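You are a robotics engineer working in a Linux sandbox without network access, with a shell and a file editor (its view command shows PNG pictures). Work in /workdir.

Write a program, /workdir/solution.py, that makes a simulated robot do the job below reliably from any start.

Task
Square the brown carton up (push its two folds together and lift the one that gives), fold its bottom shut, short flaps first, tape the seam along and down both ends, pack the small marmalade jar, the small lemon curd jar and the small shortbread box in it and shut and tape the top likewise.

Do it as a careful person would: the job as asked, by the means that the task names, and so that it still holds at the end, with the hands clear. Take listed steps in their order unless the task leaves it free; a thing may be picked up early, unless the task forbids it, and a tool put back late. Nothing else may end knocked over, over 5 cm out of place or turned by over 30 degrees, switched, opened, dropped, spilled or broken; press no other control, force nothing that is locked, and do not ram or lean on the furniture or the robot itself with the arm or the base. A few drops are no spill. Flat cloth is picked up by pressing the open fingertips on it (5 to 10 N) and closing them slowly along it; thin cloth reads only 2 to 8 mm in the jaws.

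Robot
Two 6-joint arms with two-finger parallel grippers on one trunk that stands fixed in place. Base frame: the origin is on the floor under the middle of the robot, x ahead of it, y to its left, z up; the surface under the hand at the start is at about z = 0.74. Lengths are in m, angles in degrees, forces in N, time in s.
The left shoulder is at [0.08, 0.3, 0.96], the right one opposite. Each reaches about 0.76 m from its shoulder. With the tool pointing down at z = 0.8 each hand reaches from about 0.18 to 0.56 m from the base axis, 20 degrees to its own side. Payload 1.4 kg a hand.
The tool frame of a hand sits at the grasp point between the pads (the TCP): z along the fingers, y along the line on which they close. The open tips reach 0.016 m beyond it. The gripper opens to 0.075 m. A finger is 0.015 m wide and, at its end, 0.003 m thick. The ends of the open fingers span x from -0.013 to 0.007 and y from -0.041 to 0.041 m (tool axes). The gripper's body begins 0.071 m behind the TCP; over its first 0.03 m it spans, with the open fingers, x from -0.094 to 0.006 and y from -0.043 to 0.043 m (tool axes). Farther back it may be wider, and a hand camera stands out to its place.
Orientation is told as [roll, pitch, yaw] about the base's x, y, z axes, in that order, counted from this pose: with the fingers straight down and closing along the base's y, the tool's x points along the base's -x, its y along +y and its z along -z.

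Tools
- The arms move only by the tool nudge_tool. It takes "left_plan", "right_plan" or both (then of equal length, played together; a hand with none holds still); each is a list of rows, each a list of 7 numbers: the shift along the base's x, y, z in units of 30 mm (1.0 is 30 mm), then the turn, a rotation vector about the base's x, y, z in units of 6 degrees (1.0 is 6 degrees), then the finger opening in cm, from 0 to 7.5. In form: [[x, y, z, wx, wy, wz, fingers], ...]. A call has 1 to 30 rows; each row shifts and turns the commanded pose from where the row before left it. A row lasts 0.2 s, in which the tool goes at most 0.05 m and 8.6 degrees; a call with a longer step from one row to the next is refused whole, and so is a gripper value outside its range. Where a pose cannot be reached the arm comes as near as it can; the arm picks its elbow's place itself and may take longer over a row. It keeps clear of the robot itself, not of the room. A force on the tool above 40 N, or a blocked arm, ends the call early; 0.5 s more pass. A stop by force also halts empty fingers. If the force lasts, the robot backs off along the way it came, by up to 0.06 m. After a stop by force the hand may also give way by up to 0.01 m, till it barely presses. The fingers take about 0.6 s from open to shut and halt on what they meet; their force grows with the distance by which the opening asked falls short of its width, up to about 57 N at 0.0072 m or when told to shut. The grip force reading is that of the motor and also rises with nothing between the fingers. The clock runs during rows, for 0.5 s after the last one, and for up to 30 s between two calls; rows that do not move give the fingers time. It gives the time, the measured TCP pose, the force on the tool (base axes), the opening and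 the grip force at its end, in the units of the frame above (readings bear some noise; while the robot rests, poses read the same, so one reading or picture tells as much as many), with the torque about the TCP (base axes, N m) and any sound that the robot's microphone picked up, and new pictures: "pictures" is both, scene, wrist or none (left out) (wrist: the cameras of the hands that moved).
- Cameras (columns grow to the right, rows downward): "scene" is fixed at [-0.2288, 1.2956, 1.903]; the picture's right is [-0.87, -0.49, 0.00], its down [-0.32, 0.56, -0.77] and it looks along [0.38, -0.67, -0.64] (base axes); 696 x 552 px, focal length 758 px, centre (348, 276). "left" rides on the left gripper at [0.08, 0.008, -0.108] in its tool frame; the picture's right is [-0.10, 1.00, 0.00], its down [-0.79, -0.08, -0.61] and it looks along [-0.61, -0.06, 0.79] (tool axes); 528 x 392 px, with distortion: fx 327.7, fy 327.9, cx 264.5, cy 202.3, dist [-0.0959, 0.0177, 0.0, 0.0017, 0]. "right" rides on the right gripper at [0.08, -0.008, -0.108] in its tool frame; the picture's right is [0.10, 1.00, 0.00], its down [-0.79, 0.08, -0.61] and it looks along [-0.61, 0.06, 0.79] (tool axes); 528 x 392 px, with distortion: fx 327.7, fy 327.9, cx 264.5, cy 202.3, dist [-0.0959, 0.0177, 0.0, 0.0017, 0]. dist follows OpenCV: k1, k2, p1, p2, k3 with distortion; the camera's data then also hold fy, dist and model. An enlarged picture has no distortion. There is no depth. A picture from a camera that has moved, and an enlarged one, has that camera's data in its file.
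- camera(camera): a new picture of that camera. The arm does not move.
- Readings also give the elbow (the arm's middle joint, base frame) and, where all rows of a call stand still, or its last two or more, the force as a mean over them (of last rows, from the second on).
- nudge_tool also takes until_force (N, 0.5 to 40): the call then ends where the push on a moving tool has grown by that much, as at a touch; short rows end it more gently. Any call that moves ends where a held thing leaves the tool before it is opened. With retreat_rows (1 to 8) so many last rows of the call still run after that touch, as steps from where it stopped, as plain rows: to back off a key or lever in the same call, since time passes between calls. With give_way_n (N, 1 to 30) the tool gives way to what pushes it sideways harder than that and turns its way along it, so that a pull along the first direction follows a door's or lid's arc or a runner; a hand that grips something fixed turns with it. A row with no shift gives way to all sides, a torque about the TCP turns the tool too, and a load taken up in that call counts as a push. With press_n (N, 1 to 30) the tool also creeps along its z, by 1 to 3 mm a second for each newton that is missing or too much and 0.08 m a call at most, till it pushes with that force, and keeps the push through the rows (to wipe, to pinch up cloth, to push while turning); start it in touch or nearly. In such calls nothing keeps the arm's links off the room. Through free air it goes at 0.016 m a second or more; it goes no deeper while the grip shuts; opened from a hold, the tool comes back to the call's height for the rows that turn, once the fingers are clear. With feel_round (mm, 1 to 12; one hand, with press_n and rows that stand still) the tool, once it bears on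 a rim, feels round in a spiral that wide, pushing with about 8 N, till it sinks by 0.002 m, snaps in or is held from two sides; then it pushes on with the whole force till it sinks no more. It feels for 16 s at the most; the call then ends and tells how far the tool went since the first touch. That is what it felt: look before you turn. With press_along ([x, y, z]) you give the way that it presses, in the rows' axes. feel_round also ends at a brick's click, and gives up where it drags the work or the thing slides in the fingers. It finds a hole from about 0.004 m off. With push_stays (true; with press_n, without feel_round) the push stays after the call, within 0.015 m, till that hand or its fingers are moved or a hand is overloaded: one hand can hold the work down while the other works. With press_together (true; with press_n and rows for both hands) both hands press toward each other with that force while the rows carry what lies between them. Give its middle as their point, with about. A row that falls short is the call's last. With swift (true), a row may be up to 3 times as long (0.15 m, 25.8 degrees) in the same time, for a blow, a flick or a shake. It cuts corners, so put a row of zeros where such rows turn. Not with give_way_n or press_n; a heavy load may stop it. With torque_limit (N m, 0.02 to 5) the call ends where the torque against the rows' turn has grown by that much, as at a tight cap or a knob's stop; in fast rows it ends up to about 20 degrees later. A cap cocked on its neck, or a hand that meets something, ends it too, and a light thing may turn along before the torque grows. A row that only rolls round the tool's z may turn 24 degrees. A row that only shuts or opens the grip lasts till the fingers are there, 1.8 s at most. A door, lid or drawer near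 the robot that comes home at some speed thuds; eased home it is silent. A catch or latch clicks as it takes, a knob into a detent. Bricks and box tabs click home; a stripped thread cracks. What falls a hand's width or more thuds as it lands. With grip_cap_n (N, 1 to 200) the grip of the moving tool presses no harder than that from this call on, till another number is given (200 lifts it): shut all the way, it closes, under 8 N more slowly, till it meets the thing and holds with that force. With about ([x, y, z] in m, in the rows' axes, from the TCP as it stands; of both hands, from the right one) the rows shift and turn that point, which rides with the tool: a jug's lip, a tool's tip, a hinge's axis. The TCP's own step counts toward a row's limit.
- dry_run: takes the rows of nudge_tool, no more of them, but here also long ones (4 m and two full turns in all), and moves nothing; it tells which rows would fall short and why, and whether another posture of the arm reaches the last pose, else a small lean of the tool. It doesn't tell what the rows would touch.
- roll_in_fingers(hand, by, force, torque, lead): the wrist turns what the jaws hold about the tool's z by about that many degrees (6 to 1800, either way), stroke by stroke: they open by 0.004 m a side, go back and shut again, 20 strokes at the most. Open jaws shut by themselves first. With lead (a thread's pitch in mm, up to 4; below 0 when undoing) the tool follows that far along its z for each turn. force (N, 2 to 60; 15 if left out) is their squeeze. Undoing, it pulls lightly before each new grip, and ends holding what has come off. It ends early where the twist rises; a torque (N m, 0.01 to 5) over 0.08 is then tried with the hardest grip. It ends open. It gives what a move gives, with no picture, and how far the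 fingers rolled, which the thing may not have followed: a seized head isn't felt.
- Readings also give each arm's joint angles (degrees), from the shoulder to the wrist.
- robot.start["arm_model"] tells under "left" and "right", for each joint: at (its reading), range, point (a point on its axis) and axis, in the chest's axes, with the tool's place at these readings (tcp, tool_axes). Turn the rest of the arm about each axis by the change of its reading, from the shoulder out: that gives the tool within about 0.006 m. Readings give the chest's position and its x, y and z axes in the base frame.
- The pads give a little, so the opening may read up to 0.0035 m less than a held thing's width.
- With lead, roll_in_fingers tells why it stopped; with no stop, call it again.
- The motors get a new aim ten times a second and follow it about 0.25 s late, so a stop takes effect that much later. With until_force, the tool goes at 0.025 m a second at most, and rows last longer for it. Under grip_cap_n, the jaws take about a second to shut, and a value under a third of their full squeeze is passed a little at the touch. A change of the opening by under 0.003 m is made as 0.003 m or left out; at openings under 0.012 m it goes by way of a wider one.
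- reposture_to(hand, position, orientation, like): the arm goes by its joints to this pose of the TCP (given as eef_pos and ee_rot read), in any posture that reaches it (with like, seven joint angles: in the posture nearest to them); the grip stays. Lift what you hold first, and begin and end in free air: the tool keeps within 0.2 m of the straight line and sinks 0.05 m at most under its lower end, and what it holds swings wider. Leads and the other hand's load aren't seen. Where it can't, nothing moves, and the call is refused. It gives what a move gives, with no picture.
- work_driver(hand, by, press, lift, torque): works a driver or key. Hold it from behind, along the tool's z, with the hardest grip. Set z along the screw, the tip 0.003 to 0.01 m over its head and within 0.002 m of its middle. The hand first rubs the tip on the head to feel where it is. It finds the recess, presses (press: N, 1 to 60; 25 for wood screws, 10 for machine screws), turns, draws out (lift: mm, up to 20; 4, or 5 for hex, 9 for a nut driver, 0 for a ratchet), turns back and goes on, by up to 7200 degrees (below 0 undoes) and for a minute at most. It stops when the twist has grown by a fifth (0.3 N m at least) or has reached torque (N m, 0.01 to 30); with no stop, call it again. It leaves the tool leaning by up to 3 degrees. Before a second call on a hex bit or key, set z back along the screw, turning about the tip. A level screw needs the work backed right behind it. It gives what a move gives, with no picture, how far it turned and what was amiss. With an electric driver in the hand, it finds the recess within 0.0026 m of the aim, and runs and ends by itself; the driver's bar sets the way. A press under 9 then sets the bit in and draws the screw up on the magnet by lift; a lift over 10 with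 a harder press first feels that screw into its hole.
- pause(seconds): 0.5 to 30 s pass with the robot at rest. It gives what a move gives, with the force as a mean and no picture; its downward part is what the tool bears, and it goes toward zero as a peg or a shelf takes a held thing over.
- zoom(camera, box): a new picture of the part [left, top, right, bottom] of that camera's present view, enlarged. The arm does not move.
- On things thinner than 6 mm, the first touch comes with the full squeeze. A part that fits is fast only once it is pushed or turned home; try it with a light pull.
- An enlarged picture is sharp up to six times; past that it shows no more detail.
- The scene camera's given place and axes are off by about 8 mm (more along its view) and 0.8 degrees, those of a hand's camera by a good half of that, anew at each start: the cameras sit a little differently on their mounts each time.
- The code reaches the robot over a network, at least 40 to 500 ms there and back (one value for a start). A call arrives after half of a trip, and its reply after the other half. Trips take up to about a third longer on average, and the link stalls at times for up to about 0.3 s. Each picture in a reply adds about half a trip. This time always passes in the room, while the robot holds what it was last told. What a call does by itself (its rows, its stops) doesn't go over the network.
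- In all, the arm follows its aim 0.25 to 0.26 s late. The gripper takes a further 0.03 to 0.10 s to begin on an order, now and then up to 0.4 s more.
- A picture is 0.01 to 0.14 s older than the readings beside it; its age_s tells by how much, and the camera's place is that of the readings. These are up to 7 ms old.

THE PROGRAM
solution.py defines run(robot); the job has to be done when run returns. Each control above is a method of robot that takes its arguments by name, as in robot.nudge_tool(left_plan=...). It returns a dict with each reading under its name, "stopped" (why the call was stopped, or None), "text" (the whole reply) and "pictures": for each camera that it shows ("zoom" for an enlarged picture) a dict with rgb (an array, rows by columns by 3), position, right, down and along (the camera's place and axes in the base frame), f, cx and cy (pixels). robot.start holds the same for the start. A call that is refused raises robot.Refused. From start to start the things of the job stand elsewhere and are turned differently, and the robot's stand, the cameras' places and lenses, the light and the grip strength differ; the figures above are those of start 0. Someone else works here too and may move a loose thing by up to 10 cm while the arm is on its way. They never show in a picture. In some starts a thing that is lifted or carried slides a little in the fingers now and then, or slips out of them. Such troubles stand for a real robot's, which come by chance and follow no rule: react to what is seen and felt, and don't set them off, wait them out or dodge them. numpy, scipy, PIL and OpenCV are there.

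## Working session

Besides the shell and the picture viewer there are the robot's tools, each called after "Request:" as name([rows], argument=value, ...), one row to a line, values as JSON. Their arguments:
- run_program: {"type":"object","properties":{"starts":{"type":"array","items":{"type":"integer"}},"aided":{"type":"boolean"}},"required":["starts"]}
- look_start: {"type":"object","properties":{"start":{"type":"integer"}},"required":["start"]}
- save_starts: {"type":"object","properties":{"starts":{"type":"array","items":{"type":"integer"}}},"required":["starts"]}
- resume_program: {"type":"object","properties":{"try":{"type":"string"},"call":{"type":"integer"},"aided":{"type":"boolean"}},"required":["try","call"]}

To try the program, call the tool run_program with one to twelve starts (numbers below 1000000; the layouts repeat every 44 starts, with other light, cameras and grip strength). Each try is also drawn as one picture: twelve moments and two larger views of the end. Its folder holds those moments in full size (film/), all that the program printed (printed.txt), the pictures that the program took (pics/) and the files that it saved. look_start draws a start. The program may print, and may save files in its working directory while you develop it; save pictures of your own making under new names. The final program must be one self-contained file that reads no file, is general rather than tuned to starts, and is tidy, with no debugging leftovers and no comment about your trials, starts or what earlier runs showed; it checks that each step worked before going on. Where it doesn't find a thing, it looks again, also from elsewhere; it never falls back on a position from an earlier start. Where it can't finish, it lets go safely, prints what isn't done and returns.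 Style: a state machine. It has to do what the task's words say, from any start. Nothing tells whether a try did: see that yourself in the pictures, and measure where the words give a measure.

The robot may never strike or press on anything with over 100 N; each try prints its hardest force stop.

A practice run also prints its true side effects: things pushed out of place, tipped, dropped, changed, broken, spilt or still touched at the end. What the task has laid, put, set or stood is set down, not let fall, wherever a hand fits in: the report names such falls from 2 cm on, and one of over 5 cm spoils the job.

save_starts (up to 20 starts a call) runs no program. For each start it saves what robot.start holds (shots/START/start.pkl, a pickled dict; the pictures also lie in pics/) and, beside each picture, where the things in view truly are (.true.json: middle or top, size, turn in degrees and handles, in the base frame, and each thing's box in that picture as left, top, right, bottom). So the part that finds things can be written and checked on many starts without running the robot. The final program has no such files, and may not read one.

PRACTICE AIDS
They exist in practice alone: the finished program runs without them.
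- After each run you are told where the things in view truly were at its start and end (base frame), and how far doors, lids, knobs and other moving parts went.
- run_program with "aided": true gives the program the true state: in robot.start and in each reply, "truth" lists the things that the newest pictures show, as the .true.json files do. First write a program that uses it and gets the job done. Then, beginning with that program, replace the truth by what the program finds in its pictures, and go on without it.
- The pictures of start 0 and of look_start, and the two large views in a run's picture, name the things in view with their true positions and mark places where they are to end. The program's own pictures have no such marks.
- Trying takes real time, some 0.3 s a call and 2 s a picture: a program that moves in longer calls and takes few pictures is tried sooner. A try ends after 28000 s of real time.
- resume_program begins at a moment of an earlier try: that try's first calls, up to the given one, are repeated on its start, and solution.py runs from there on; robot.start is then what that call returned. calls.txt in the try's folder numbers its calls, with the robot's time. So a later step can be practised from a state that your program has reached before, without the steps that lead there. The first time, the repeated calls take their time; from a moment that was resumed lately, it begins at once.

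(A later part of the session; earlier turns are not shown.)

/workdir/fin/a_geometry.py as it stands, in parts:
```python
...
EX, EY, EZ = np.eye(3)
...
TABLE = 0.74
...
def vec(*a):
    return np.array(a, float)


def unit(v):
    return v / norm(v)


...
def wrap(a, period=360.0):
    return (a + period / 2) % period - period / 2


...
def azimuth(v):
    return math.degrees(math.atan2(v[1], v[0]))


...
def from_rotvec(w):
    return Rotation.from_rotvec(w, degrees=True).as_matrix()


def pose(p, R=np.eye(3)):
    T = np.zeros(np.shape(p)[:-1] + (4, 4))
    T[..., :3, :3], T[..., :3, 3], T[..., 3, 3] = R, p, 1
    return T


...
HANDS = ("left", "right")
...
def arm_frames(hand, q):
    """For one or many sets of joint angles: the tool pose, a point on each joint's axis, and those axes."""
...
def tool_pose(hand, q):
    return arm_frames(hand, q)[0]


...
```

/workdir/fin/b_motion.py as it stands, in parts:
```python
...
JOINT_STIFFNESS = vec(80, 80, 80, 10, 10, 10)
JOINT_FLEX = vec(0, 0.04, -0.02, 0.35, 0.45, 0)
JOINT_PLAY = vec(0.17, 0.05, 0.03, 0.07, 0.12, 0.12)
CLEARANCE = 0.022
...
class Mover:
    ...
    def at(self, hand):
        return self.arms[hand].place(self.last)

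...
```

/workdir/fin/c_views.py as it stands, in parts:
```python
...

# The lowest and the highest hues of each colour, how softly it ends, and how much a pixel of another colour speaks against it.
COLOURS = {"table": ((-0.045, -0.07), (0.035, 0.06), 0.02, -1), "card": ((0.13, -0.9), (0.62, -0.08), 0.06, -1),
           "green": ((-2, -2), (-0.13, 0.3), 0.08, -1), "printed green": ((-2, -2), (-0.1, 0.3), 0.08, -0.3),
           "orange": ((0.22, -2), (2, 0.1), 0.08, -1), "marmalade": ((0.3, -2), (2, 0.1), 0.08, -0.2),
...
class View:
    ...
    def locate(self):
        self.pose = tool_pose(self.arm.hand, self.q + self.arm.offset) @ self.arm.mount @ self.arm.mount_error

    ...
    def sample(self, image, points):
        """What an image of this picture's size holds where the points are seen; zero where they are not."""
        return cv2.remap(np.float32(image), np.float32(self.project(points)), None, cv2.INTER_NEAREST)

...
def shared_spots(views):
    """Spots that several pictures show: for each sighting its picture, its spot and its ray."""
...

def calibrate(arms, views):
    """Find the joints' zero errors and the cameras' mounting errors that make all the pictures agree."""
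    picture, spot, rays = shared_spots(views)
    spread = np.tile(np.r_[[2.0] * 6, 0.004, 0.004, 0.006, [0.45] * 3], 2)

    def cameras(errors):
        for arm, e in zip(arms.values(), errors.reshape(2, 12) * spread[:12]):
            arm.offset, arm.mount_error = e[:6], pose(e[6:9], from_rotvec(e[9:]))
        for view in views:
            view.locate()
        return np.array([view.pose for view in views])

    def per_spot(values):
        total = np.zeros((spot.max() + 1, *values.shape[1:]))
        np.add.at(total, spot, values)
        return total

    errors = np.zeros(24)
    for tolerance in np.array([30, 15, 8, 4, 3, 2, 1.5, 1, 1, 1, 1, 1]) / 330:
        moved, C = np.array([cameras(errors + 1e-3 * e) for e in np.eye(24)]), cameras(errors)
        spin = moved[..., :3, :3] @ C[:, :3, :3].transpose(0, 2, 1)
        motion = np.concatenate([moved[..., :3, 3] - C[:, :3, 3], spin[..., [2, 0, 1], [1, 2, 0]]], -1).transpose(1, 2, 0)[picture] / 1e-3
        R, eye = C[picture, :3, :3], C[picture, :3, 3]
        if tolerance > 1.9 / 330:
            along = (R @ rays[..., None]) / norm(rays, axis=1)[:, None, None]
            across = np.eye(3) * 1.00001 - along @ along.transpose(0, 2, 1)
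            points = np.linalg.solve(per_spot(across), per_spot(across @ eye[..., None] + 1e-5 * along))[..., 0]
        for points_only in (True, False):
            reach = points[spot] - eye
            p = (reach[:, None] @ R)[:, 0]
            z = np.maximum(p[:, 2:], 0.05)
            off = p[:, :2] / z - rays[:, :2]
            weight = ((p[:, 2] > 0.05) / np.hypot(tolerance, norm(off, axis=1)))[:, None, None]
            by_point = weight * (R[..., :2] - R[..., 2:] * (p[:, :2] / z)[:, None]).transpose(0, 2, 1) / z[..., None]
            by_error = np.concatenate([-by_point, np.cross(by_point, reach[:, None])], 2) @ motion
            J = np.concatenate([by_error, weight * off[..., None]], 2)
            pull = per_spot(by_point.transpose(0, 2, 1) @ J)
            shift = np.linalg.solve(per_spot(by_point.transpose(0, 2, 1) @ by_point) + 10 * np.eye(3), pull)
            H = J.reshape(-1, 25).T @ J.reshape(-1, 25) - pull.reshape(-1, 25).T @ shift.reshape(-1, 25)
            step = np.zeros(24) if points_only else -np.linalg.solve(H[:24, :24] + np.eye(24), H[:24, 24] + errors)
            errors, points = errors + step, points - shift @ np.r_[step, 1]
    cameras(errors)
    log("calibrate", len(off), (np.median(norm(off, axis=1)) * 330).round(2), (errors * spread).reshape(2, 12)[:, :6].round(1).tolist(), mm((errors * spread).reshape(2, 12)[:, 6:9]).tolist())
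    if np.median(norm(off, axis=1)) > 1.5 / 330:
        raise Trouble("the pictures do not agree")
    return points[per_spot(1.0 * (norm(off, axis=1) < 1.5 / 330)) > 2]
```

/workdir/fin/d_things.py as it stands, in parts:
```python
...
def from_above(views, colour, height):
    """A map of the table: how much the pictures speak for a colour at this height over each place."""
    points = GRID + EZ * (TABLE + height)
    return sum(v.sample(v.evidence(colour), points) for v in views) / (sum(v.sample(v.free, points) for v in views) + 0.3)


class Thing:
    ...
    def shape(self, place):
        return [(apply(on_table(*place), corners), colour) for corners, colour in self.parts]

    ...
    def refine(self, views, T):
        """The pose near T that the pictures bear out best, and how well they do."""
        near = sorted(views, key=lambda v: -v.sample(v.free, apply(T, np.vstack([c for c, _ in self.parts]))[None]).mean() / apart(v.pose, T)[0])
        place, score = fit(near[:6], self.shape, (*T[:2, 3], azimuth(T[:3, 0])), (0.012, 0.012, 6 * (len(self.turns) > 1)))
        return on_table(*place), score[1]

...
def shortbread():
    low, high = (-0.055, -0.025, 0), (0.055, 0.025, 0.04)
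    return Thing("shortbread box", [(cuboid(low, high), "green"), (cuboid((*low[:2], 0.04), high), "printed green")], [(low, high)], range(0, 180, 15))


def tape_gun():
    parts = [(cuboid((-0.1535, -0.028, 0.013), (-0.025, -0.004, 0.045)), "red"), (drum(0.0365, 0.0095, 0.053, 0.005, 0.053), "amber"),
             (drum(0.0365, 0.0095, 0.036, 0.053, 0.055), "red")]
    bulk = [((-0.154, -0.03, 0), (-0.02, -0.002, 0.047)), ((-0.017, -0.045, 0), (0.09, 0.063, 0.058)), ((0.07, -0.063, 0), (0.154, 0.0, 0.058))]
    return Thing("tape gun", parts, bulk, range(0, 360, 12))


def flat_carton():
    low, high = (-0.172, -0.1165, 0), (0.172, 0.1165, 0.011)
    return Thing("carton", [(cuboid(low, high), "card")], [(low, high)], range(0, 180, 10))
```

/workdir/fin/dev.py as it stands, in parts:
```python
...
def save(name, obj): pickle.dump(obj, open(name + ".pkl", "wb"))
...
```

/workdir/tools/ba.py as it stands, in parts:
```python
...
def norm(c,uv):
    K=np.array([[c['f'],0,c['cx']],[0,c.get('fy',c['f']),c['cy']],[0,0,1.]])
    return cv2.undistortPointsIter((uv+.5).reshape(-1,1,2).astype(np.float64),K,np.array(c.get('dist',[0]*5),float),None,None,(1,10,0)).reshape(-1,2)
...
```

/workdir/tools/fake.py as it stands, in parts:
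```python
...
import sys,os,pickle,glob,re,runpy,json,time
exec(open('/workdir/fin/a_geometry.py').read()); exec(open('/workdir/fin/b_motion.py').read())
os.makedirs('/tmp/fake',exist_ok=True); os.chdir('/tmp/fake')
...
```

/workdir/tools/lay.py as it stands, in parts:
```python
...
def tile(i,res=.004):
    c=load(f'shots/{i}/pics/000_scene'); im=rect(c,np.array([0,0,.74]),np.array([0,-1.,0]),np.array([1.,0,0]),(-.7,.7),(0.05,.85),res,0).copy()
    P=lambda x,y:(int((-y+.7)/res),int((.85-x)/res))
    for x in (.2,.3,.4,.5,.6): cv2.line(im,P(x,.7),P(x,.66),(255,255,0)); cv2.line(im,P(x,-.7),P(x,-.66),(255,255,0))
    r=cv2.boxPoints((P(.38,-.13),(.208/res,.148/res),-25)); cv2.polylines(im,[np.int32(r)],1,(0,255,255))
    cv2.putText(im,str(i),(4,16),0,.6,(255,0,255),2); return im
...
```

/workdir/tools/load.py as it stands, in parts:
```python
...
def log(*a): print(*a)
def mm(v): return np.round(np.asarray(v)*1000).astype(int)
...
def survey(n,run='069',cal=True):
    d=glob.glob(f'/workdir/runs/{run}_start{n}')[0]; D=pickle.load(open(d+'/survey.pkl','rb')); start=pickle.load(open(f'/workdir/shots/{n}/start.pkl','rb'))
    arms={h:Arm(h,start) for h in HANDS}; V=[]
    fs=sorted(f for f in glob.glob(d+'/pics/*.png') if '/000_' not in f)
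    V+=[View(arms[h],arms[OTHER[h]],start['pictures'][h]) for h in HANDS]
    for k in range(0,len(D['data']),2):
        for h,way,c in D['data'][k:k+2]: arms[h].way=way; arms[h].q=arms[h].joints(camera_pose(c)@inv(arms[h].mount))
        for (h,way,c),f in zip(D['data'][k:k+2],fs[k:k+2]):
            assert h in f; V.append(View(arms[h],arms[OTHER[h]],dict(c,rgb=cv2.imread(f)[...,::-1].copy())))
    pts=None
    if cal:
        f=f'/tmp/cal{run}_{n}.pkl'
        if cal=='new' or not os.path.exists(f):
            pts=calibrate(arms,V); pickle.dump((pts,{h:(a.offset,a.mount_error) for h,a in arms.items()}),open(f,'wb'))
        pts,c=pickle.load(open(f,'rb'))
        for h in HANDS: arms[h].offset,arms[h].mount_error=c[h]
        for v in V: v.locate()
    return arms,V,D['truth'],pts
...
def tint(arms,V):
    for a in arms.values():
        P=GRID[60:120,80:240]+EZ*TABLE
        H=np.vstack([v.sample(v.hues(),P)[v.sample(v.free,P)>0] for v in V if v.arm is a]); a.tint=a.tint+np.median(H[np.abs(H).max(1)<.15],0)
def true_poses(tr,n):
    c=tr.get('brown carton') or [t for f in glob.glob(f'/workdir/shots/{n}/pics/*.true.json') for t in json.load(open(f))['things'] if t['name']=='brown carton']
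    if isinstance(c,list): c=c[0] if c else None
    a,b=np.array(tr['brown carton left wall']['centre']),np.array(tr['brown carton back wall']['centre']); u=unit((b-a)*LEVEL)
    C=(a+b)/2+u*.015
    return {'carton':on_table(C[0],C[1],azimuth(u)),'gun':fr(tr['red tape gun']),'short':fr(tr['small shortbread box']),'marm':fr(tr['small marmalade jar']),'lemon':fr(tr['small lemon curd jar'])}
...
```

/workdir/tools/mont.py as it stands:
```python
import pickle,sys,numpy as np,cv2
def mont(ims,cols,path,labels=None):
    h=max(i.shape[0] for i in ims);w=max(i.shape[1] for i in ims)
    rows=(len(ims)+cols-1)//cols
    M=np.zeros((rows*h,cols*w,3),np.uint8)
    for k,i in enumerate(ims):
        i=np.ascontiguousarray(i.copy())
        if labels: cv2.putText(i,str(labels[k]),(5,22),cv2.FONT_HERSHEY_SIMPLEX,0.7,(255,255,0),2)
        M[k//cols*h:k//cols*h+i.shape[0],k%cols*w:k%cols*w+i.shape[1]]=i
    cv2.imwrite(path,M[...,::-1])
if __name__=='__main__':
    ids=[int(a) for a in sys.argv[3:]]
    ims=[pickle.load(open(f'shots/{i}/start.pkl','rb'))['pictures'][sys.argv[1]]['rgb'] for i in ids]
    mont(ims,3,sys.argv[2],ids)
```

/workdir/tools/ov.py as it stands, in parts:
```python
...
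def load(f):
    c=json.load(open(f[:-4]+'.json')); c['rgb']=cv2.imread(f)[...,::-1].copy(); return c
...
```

```bash
cd /workdir && cat > tools/joint.py <<'E'
exec(open('/workdir/tools/load.py').read())
OUT=pickle.load(open('/tmp/ctrl.pkl','rb')); NV=22; NO=24+6*NV; NS=30
def cams(W,e,sh):
    out=np.zeros((len(W),4,4)); nz=e[24:].reshape(-1,6)
    for k,h in enumerate(HANDS):
        I=[i for i,w in enumerate(W) if w['h']==h]; p=e[12*k:12*k+12]; g=lambda key:np.array([W[i][key] for i in I])
        q=g('read')+p[:6]+sh[:6]*g('tau')-sh[6:12]*g('way')+sh[12:18]*np.tanh(g('tau')/.05)+sh[18:24]+nz[I]
        out[I]=tool_pose(h,q)@W[I[0]]['mount']@pose(p[6:9]+sh[24:27],from_rotvec(p[9:]+sh[27:30]))
    return out
def system(S,x,sig,tol,control,state):
    W,picture,spot,rays,ctrl=S; N=len(x)
    C=cams(W,x[:NO],x[NO:]); moved=np.array([cams(W,y[:NO],y[NO:]) for y in x+1e-3*np.diag(sig)])
    spin=moved[...,:3,:3]@C[:,:3,:3].transpose(0,2,1); M=np.concatenate([moved[...,:3,3]-C[:,:3,3],spin[...,[2,0,1],[1,2,0]]],-1).transpose(1,2,0)/1e-3
    def per(v):
        t=np.zeros((spot.max()+1,*v.shape[1:])); np.add.at(t,spot,v); return t
    R,eye=C[picture,:3,:3],C[picture,:3,3]
    if tol>1.9/330 or 'p' not in state:
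        al=(R@rays[...,None])/norm(rays,axis=1)[:,None,None]; ac=np.eye(3)*1.00001-al@al.transpose(0,2,1); state['p']=np.linalg.solve(per(ac),per(ac@eye[...,None]+1e-5*al))[...,0]
    def rows(P,pic,rays,tol):
        R=C[pic,:3,:3]; reach=P-C[pic,:3,3]; p=(reach[:,None]@R)[:,0]; z=np.maximum(p[:,2:],.05); off=p[:,:2]/z-rays[:,:2]
        w=((p[:,2]>.05)/np.hypot(tol,norm(off,axis=1)))[:,None,None]; bp=w*(R[...,:2]-R[...,2:]*(p[:,:2]/z)[:,None]).transpose(0,2,1)/z[...,None]
        return bp,np.concatenate([np.concatenate([-bp,np.cross(bp,reach[:,None])],2)@M[pic],w*off[...,None]],2),norm(off,axis=1)*330
    for k in range(2):
        bp,J,e=rows(state['p'][spot],picture,rays,tol); pull=per(bp.transpose(0,2,1)@J); shift=np.linalg.solve(per(bp.transpose(0,2,1)@bp)+10*np.eye(3),pull)
        if k<1: state['p']=state['p']-shift[...,-1]
    H=J.reshape(-1,N+1).T@J.reshape(-1,N+1)-pull.reshape(-1,N+1).T@shift.reshape(-1,N+1); state['shift']=shift; state['e']=np.median(e)
    ob=[(P,i,r) for k,P,p,o in ctrl for i,r in o if k!='carton']
    _,J,e=rows(np.array([o[0] for o in ob]),np.array([o[1] for o in ob]),np.array([o[2] for o in ob]),max(tol,2/330)); state['ec']=np.median(e)
    er=[]
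    for k,P,p,o in ctrl:
        d=np.array([unit(C[i,:3,:3]@r) for i,r in o]); A=np.eye(3)-d[:,:,None]*d[:,None]; er.append(np.linalg.solve(A.sum(0),(A@C[[i for i,_ in o],:3,3][...,None]).sum(0))[:,0]-P)
    state['er']=np.array(er)
    return H+(J.reshape(-1,N+1).T@J.reshape(-1,N+1)*4 if control else 0)
def solve(own,noise,shsig,sh,control,tols=(30,10,4,2,1.5,1,1,1),ns=range(12)):
    sig=np.r_[own,own,np.tile(noise,NV),np.maximum(shsig,1e-6)]; E={n:np.zeros(NO) for n in ns}; ST={n:{} for n in ns}; sh0=sh.copy(); sh=sh.copy()
    for tol in tols:
        A=np.eye(NS); b=(sh-sh0)/sig[NO:]; keep={}
        for n in ns:
            H=system(OUT[n],np.r_[E[n],sh],sig,tol/330,control,ST[n]); K=np.linalg.solve(H[:NO,:NO]+np.eye(NO),np.c_[H[:NO,NO:-1],H[:NO,-1]+E[n]/sig[:NO]]); keep[n]=K
            if tol<3: A+=H[NO:-1,NO:-1]-H[NO:-1,:NO]@K[:,:NS]; b+=H[NO:-1,-1]-H[NO:-1,:NO]@K[:,NS]
        ds=-np.linalg.solve(A,b); sh+=ds*sig[NO:]
        for n in ns:
            de=-keep[n]@np.r_[ds,1]; E[n]+=de*sig[:NO]; ST[n]['p']=ST[n]['p']-ST[n]['shift']@np.r_[de,ds,1]
    er=np.vstack([ST[n]['er'] for n in ns]); print('px',np.mean([ST[n]['e'] for n in ns]).round(3),'ctrl px',np.mean([ST[n]['ec'] for n in ns]).round(2),'err mean',mm(er.mean(0)),'rms',(np.sqrt((er**2).mean(0))*1000).round(1),'max',mm(np.abs(er).max(0)))
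    return np.array([E[n][:24] for n in ns]).reshape(-1,12),np.array([E[n][24:] for n in ns]).reshape(len(ns),-1,6),sh
SH=np.r_[JOINT_FLEX,JOINT_PLAY,np.zeros(18)]
if __name__=='__main__':
    own=np.r_[[1]*3,[2]*3,.004,.004,.006,[.45]*3]
    E,Z,sh=solve(own,[.15]*6,np.r_[[.1]*3,[.5]*3,[.2]*6,[.3]*6,[.3]*6,[.001]*3,[.1]*3],SH,True)
    print(sh.reshape(5,6)); E[:,6:9]*=1000; print(E.round(1)); print(E.mean(0),E.std(0)); print('noise',Z.std((0,1)),Z.mean(0).std(0),Z.std(0).mean(0)); np.save('/tmp/sh.npy',sh); np.save('/tmp/E.npy',E)
E
time python3 tools/joint.py
```

```text
px 0.292 ctrl px 0.91 err mean [-1  0 -1] rms [2.1 1.8 3. ] max [ 6  5 10]
[[ 0.     0.013  0.1    0.144 -0.667 -0.006]
 [ 0.21   0.015  0.01   0.079  0.227  0.077]
 [ 0.     0.244 -0.541  0.157  0.054 -0.061]
 [-0.28   0.244 -0.541  0.325 -0.122  0.057]
 [ 0.    -0.     0.001 -0.035  0.013 -0.033]]
[[ -0.6  -0.8   0.7  -0.5  -1.4   0.3   0.4   3.9  -2.9  -0.1  -0.1  -0.1]
 [ -1.1   0.9  -1.2   2.7  -1.6  -0.    5.3  -3.8   6.1  -0.6   0.1  -0.1]
 [  0.6  -2.1   2.4  -2.9   0.6  -0.   -1.9   4.6   0.3   0.2   0.1   0.1]
 [ -0.9   0.7  -0.9   1.9  -1.9   2.    4.2  -4.9   6.8   0.4   0.    0. ]
 [ -0.5  -0.3   0.2  -0.   -1.4   0.5  -0.3   3.8 -11.3   0.2  -0.2  -0.2]
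 [  0.6   0.9  -1.4   2.5   2.3  -1.3   1.9  -0.7   4.1  -0.4   0.2   0. ]
 [  0.    0.3  -0.2   0.5  -0.1  -1.1   1.1  -0.4   5.   -0.3  -0.2  -0.1]
 [  0.5  -0.1   0.   -0.1   1.   -0.2   2.1  -1.8  -6.2   0.3  -0.1  -0.1]
 [  0.4  -0.4   0.3   0.5   1.5   1.5   0.3   0.2   0.4  -0.    0.5   0.2]
 [ -1.1   2.   -2.1   4.5  -1.4  -1.4  -0.3  -8.4  10.9   0.6  -0.2  -0.3]
 [  1.3  -2.4   2.8  -5.3   3.3   5.1  -1.3   3.9  -5.3   0.    0.3  -0.1]
 [  0.1   0.9  -1.4   1.4  -0.2  -0.3  -3.1  -6.    6.6   0.3  -0.4  -0.2]
 [ -0.8   1.1  -1.1   1.9  -1.8  -2.1  -1.8  -0.   -3.7  -0.1   0.3   0.4]
 [ -0.3  -0.5   0.5  -0.6  -1.    0.   -0.1  -0.1   3.3  -0.5  -0.2  -0.2]
 [ -0.1   1.6  -1.3   1.9   0.4  -3.1  -4.   -0.9   4.   -0.    0.3   0.5]
 [ -0.7  -0.4   0.2  -0.2  -2.2  -0.3  -0.3   0.9   1.2  -0.3  -0.1  -0.1]
 [ -0.8  -0.7   0.6  -0.6  -2.6   2.4   0.3   1.    7.6   0.   -0.1  -0.3]
 [  0.4   1.6  -1.9   2.3   1.5  -1.   -2.    1.2   7.8   0.2  -0.3  -0.2]
 [  0.6   0.3  -0.7   1.9   2.1   2.9   3.4  -4.7   1.5   0.3   0.1  -0.2]
 [ -1.    0.7  -1.2   2.8  -2.2  -2.1  -0.9   0.6   5.   -0.4   0.2   0. ]
 [  1.4   0.3  -0.9   1.2   3.6  -2.3   4.4   1.7  -5.8   0.2   0.3   0.2]
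 [ -0.9   0.3  -0.9   1.6  -2.8  -0.3  -0.6  -2.4  -3.3  -0.    0.    0. ]
 [  0.1  -0.1   0.3  -1.    0.5   2.4  -1.3   0.9  -2.5  -0.5   0.1  -0. ]
 [ -0.3  -1.1   1.1  -2.   -1.6   0.9   0.6   4.7   3.8  -0.3  -0.2  -0.1]]
[-0.13   0.113 -0.251  0.601 -0.227  0.105  0.25  -0.276  1.398 -0.029  0.011 -0.028] [0.736 1.064 1.207 2.063 1.858 1.869 2.299 3.371 5.395 0.316 0.211 0.199]
noise [0.089 0.068 0.071 0.056 0.135 0.068] [0.039 0.032 0.041 0.033 0.072 0.04 ] [0.073 0.057 0.053 0.044 0.101 0.054]
real	0m14.098s
user	0m24.056s
sys	0m0.240s
```

```bash
cd /workdir && cat > /tmp/t.py <<'E'
src=open('/workdir/tools/joint.py').read().replace("if __name__=='__main__':","if 0:").replace("q=g('read')+p[:6]+","q=g('read')+LINK@p[:6]+")
exec(src)
E=np.load('/tmp/E.npy'); sh=np.load('/tmp/sh.npy'); LINK=np.eye(6)
for it in range(2):
    O=E[:,:6]@LINK.T
    A=np.c_[O[:,3:5],np.ones(24)]; K=np.linalg.lstsq(A,O[:,:3],rcond=None)[0]; print(K.T, (O[:,:3]-A@K).std(0))
    LINK=np.eye(6); LINK[0,4]=K[1,0]; LINK[1,3]=K[0,1]; LINK[2,3]=K[0,2]
    own=np.r_[[.25]*3,[2]*3,.003,.003,.005,[.35]*3]
    E,Z,sh=solve(own,[.1,.08,.08,.08,.15,.1],np.r_[[.05]*3,[.4]*3,[.2]*6,[.001]*3,[.2]*3,[.3]*6,[.001]*3,[.1]*3],SH,True)
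    print(sh.reshape(5,6)); print(E.mean(0),E.std(0)); print('noise',Z.std((0,1)))
print('no control')
for s in (.1,.2):
    own[:3]=s; solve(own,[.1,.08,.08,.08,.15,.1],np.zeros(30),sh,False)
sh2=sh.copy(); sh2[12:18]=0; sh2[24:]=0; own[:3]=.15
E,Z,sh2=solve(own,[.1,.08,.08,.08,.15,.1],np.r_[[.05]*3,[.4]*3,[.2]*6,[0]*6,[.3]*6,[0]*6],sh2,True); print(sh2.reshape(5,6))
solve(own,[.1,.08,.08,.08,.15,.1],np.zeros(30),sh2,False)
E
time python3 /tmp/t.py
```

```text
[[-0.082  0.357  0.   ]
 [ 0.492  0.039 -0.174]
 [-0.575 -0.056  0.082]] [0.152 0.361 0.307]
px 0.298 ctrl px 0.97 err mean [-1  0 -1] rms [2.3 1.8 2.9] max [ 7  4 10]
[[ 0.     0.033  0.071  0.227 -0.586 -0.001]
 [ 0.207  0.027  0.011  0.073  0.224  0.09 ]
 [ 0.     0.    -0.     0.137  0.037 -0.056]
 [-0.29   0.151 -0.72   0.025 -0.039  0.074]
 [ 0.001 -0.001  0.001 -0.054  0.017 -0.031]]
[-0.008  0.004 -0.021  0.952 -0.263  0.136  0.    -0.     0.001 -0.028  0.009 -0.016] [0.207 0.164 0.151 2.173 1.876 1.89  0.002 0.003 0.005 0.307 0.192 0.16 ]
noise [0.059 0.041 0.048 0.037 0.153 0.046]
[[-0.079  0.352  0.066]
 [ 0.512  0.013 -0.012]
 [-0.6   -0.03  -0.005]] [0.117 0.157 0.134]
px 0.298 ctrl px 0.96 err mean [-1  0 -1] rms [2.3 1.8 2.9] max [ 7  4 10]
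[[ 0.     0.032  0.073  0.225 -0.587 -0.002]
 [ 0.207  0.027  0.011  0.074  0.224  0.09 ]
 [ 0.     0.    -0.     0.137  0.037 -0.056]
 [-0.291  0.132 -0.707  0.024 -0.039  0.073]
 [ 0.001 -0.001  0.001 -0.054  0.017 -0.032]]
[-0.008  0.004 -0.02   0.955 -0.262  0.136  0.    -0.     0.001 -0.027  0.009 -0.016] [0.206 0.159 0.145 2.178 1.875 1.889 0.002 0.003 0.005 0.306 0.192 0.16 ]
noise [0.06  0.041 0.048 0.037 0.153 0.046]
no control
px 0.293 ctrl px 2.86 err mean [-2  0 -2] rms [3.9 2.6 3.7] max [11  6 10]
px 0.291 ctrl px 3.8 err mean [-3  0 -2] rms [4.3 3.4 3.9] max [11  8  9]
px 0.299 ctrl px 0.96 err mean [-1  0 -1] rms [2.4 1.8 2.9] max [ 8  5 10]
[[ 0.     0.032  0.142  0.283 -0.564 -0.358]
 [ 0.201  0.023  0.03   0.074  0.235  0.086]
 [ 0.     0.    -0.     0.     0.    -0.   ]
 [-0.316  0.199 -1.224  0.176 -0.118  0.13 ]
 [ 0.    -0.     0.    -0.     0.    -0.   ]]
px 0.292 ctrl px 3.22 err mean [-3  0 -2] rms [4.1 3.  3.7] max [11  7  9]
real	1m32.585s
user	2m32.466s
sys	0m0.471s
```

```bash
cd /workdir && cat > /tmp/t.py <<'E'
src=open('/workdir/tools/joint.py').read().replace("if __name__=='__main__':","if 0:").replace("q=g('read')+p[:6]+","q=g('read')+LINK@p[:6]+")
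exec(src)
LINK=np.eye(6); LINK[0,3:5]=-.08,.35; LINK[1,3]=.51; LINK[2,3]=-.6
own=np.r_[[.13]*3,[2]*3,.003,.003,.005,[.35]*3]; NZ=[.07,.05,.05,.05,.16,.06]
sh=np.r_[0,.035,.02,.3,0,0, .2,.03,.02,.07,.22,.09, np.zeros(18)]
E,Z,sh=solve(own,NZ,np.r_[[0]*12,[0]*6,[.4]*3,[0]*3,[0]*6],sh,True); print(sh.reshape(5,6)); print(E.mean(0),E.std(0))
solve(own,NZ,np.zeros(30),sh,False)
E
time python3 /tmp/t.py
```

```text
px 0.304 ctrl px 1.13 err mean [-1  0 -1] rms [2.5 1.9 2.9] max [ 9  5 10]
[[ 0.     0.035  0.02   0.3   -0.    -0.   ]
 [ 0.2    0.03   0.02   0.07   0.22   0.09 ]
 [ 0.     0.    -0.     0.    -0.    -0.   ]
 [-0.186  0.217 -0.464  0.    -0.     0.   ]
 [ 0.    -0.     0.    -0.     0.    -0.   ]]
[-0.001  0.001 -0.002  1.151 -0.289  0.263  0.001 -0.     0.001 -0.085  0.022 -0.029] [0.094 0.092 0.086 2.188 1.893 1.903 0.002 0.003 0.005 0.312 0.193 0.157]
px 0.297 ctrl px 3.59 err mean [-3  0 -2] rms [4.1 3.3 4. ] max [11  8  9]
real	0m32.801s
user	0m52.831s
sys	0m0.284s
```

```bash
cd /workdir && python3 - <<'E'
s=open('fin/c_views.py').read()
a=s.index('def calibrate'); b=s.index('        R, eye = C[picture')
s=s[:a]+'''def calibrate(arms, views):
    """Find the joints' zero errors and the cameras' mounting errors that make all the pictures agree. Gives the spots' places."""
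    picture, spot, rays = shared_spots(views)
    read, n = [view.q for view in views], 24 + 6 * len(views)

    def cameras(errors):
        """The cameras' poses with these errors (in units of their spread), and how each error shifts and turns them."""
        motion = np.zeros((len(views), 6, n))
        for k, view in enumerate(views):
            arm, own = view.arm, np.arange(6) + 12 * HANDS.index(view.arm.hand)
            mount, scatter = errors[own + 6] * MOUNT_SPREAD, np.arange(6) + 24 + 6 * k
            arm.offset, arm.mount_error = ZERO_ERROR + ZERO_SPREAD @ errors[own], pose(mount[:3], from_rotvec(mount[3:]))
            view.q = read[k] + JOINT_SCATTER * errors[scatter]
            view.locate()
            _, points, axes = arm_frames(arm.hand, view.q + arm.offset)
            by_joint = np.radians(np.vstack([np.cross(axes, view.pose[:3, 3] - points).T, axes.T]))
            by_mount = np.kron(np.diag([1, math.radians(1)]), view.pose[:3, :3])
            motion[k][:, np.r_[own, own + 6, scatter]] = np.hstack([by_joint @ ZERO_SPREAD, by_mount * MOUNT_SPREAD, by_joint * JOINT_SCATTER])
        return np.array([view.pose for view in views]), motion

    def per_spot(values):
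        return (coo_matrix((np.ones(len(spot)), (spot, np.arange(len(spot))))) @ values.reshape(len(spot), -1)).reshape(-1, *values.shape[1:])

    errors = np.zeros(n)
    for tolerance in np.array([30, 15, 8, 4, 2, 1.5, 1, 1, 1]) / 330:
        C, motion = cameras(errors)
'''+s[b:]
s=s.replace("np.cross(by_point, reach[:, None])], 2) @ motion","np.cross(by_point, reach[:, None])], 2) @ motion[picture]")
s=s.replace("H = J.reshape(-1, 25).T @ J.reshape(-1, 25) - pull.reshape(-1, 25).T @ shift.reshape(-1, 25)","H = np.tensordot(J, J, [(0, 1)] * 2) - np.tensordot(pull, shift, [(0, 1)] * 2)")
s=s.replace("step = np.zeros(24) if points_only else -np.linalg.solve(H[:24, :24] + np.eye(24), H[:24, 24] + errors)","step = np.zeros(n) if points_only else -np.linalg.solve(H[:n, :n] + np.eye(n), H[:n, n] + errors)")
a=s.index('    log("calibrate"'); b=s.index('\n',a)
s=s[:a]+'    log("calibrate", len(off), (np.median(norm(off, axis=1)) * 330).round(2), [a.offset.round(1).tolist() for a in arms.values()])'+s[b:]
s=s.replace('''

# The lowest and the highest hues''','''
# The joints' zero errors: their mean and their spread. The shoulder's and the elbow's go with the wrist's, the tool's point being about right.
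ZERO_ERROR = vec(-0.2, 0.2, -0.45, 0, 0, 0)
ZERO_SPREAD = np.array([[0.13, 0, 0, -0.16, 0.7, 0], [0, 0.13, 0, 1.02, 0, 0], [0, 0, 0.13, -1.2, 0, 0], *(2 * np.eye(6)[3:])])
MOUNT_SPREAD = vec(0.003, 0.003, 0.005, 0.35, 0.35, 0.35)
JOINT_SCATTER = vec(0.07, 0.05, 0.05, 0.05, 0.16, 0.06)

# The lowest and the highest hues''')
open('fin/c_views.py','w').write(s)
s=open('fin/b_motion.py').read()
s=s.replace("JOINT_FLEX = vec(0, 0.04, -0.02, 0.35, 0.45, 0)","JOINT_FLEX = vec(0, 0.035, 0.02, 0.3, 0, 0)").replace("JOINT_PLAY = vec(0.17, 0.05, 0.03, 0.07, 0.12, 0.12)","JOINT_PLAY = vec(0.2, 0.03, 0.02, 0.07, 0.22, 0.09)")
open('fin/b_motion.py','w').write(s)
s=open('tools/load.py').read()
s=s.replace("pickle.dump((pts,{h:","pickle.dump((pts,[v.q for v in V],{h:").replace("pts,c=pickle","pts,qs,c=pickle").replace("for v in V: v.locate()","for v,q in zip(V,qs): v.q=q; v.locate()")
open('tools/load.py','w').write(s)
E
rm /tmp/cal069*; cat > /tmp/t.py <<'E'
exec(open('/workdir/tools/load.py').read())
ims=[]
for n in range(12):
    t=time.time(); arms,V,tr,pts=survey(n); tint(arms,V); TP=true_poses(tr,n); t=time.time()-t
    TH={'carton':flat_carton(),'gun':tape_gun(),'short':shortbread(),'marm':jar('m','marmalade','orange'),'lemon':jar('l','curd','yellow')}; out=[]
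    for k,th in TH.items():
        th.pose,sc=th.refine(V,TP[k])
        out.append(f"{k} {mm(th.pose[:2,3]-TP[k][:2,3])} {0 if len(th.turns)==1 else wrap(azimuth(th.pose[:3,0])-azimuth(TP[k][:3,0]),180):.1f}")
    print(n,' | '.join(out),round(t,1))
    m=from_above(V,'table',0); k=sum(v.sample(v.free,GRID+EZ*TABLE) for v in V)
    ims.append(np.dstack([np.uint8(127+127*m)]*2+[np.uint8(np.minimum(k*40,255))])[::-1,::-1].copy())
mont(ims,4,'/workdir/view/m.png')
E
python3 /tmp/t.py | grep -v calibrate
```

```text
0 carton [-7  4] -0.4 | gun [-7 -2] -0.7 | short [-8  2] 0.7 | marm [-3  0] 0.0 | lemon [-2 -1] 0.0 3.7
1 carton [-2 -4] -0.7 | gun [-5 -1] -1.9 | short [-4 -1] -1.5 | marm [ 4 -2] 0.0 | lemon [ 1 -1] 0.0 4.7
2 carton [-7 -5] 0.0 | gun [-8 -4] 0.3 | short [-8 -5] -0.8 | marm [-5 -4] 0.0 | lemon [-4 -2] 0.0 3.5
3 carton [-2  4] 0.7 | gun [-1  1] 0.4 | short [-2  1] 0.4 | marm [-4  3] 0.0 | lemon [-3  5] 0.0 3.2
4 carton [-6  6] 0.0 | gun [-9 -3] 0.0 | short [-8  0] -0.4 | marm [-1  1] 0.0 | lemon [-2  3] 0.0 2.5
5 carton [-2 -2] 0.0 | gun [-7 -4] -1.1 | short [-5 -3] -0.7 | marm [ 7 -4] 0.0 | lemon [ 2 -6] 0.0 2.8
6 carton [-3  3] 0.0 | gun [-1  2] 0.0 | short [-1  1] 0.7 | marm [-4  2] 0.0 | lemon [-5  2] 0.0 2.7
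7 carton [-7  3] 0.8 | gun [-4  3] 0.4 | short [-4  2] 0.0 | marm [-6  3] 0.0 | lemon [-8  4] 0.0 3.3
8 carton [-5 -2] 0.0 | gun [-7 -7] 0.4 | short [-6 -6] 0.0 | marm [-5 -3] 0.0 | lemon [-3 -4] 0.0 3.6
9 carton [-5  0] 0.4 | gun [-9 -1] 0.0 | short [-7  1] -0.8 | marm [-2  3] 0.0 | lemon [-6  5] 0.0 3.7
10 carton [-7  5] 0.0 | gun [-7  2] 0.1 | short [-7  2] 0.4 | marm [-5  6] 0.0 | lemon [-9  1] 0.0 3.3
11 carton [0 6] 0.0 | gun [1 5] 1.4 | short [1 4] 0.8 | marm [0 2] 0.0 | lemon [-2  0] 0.0 4.1
```

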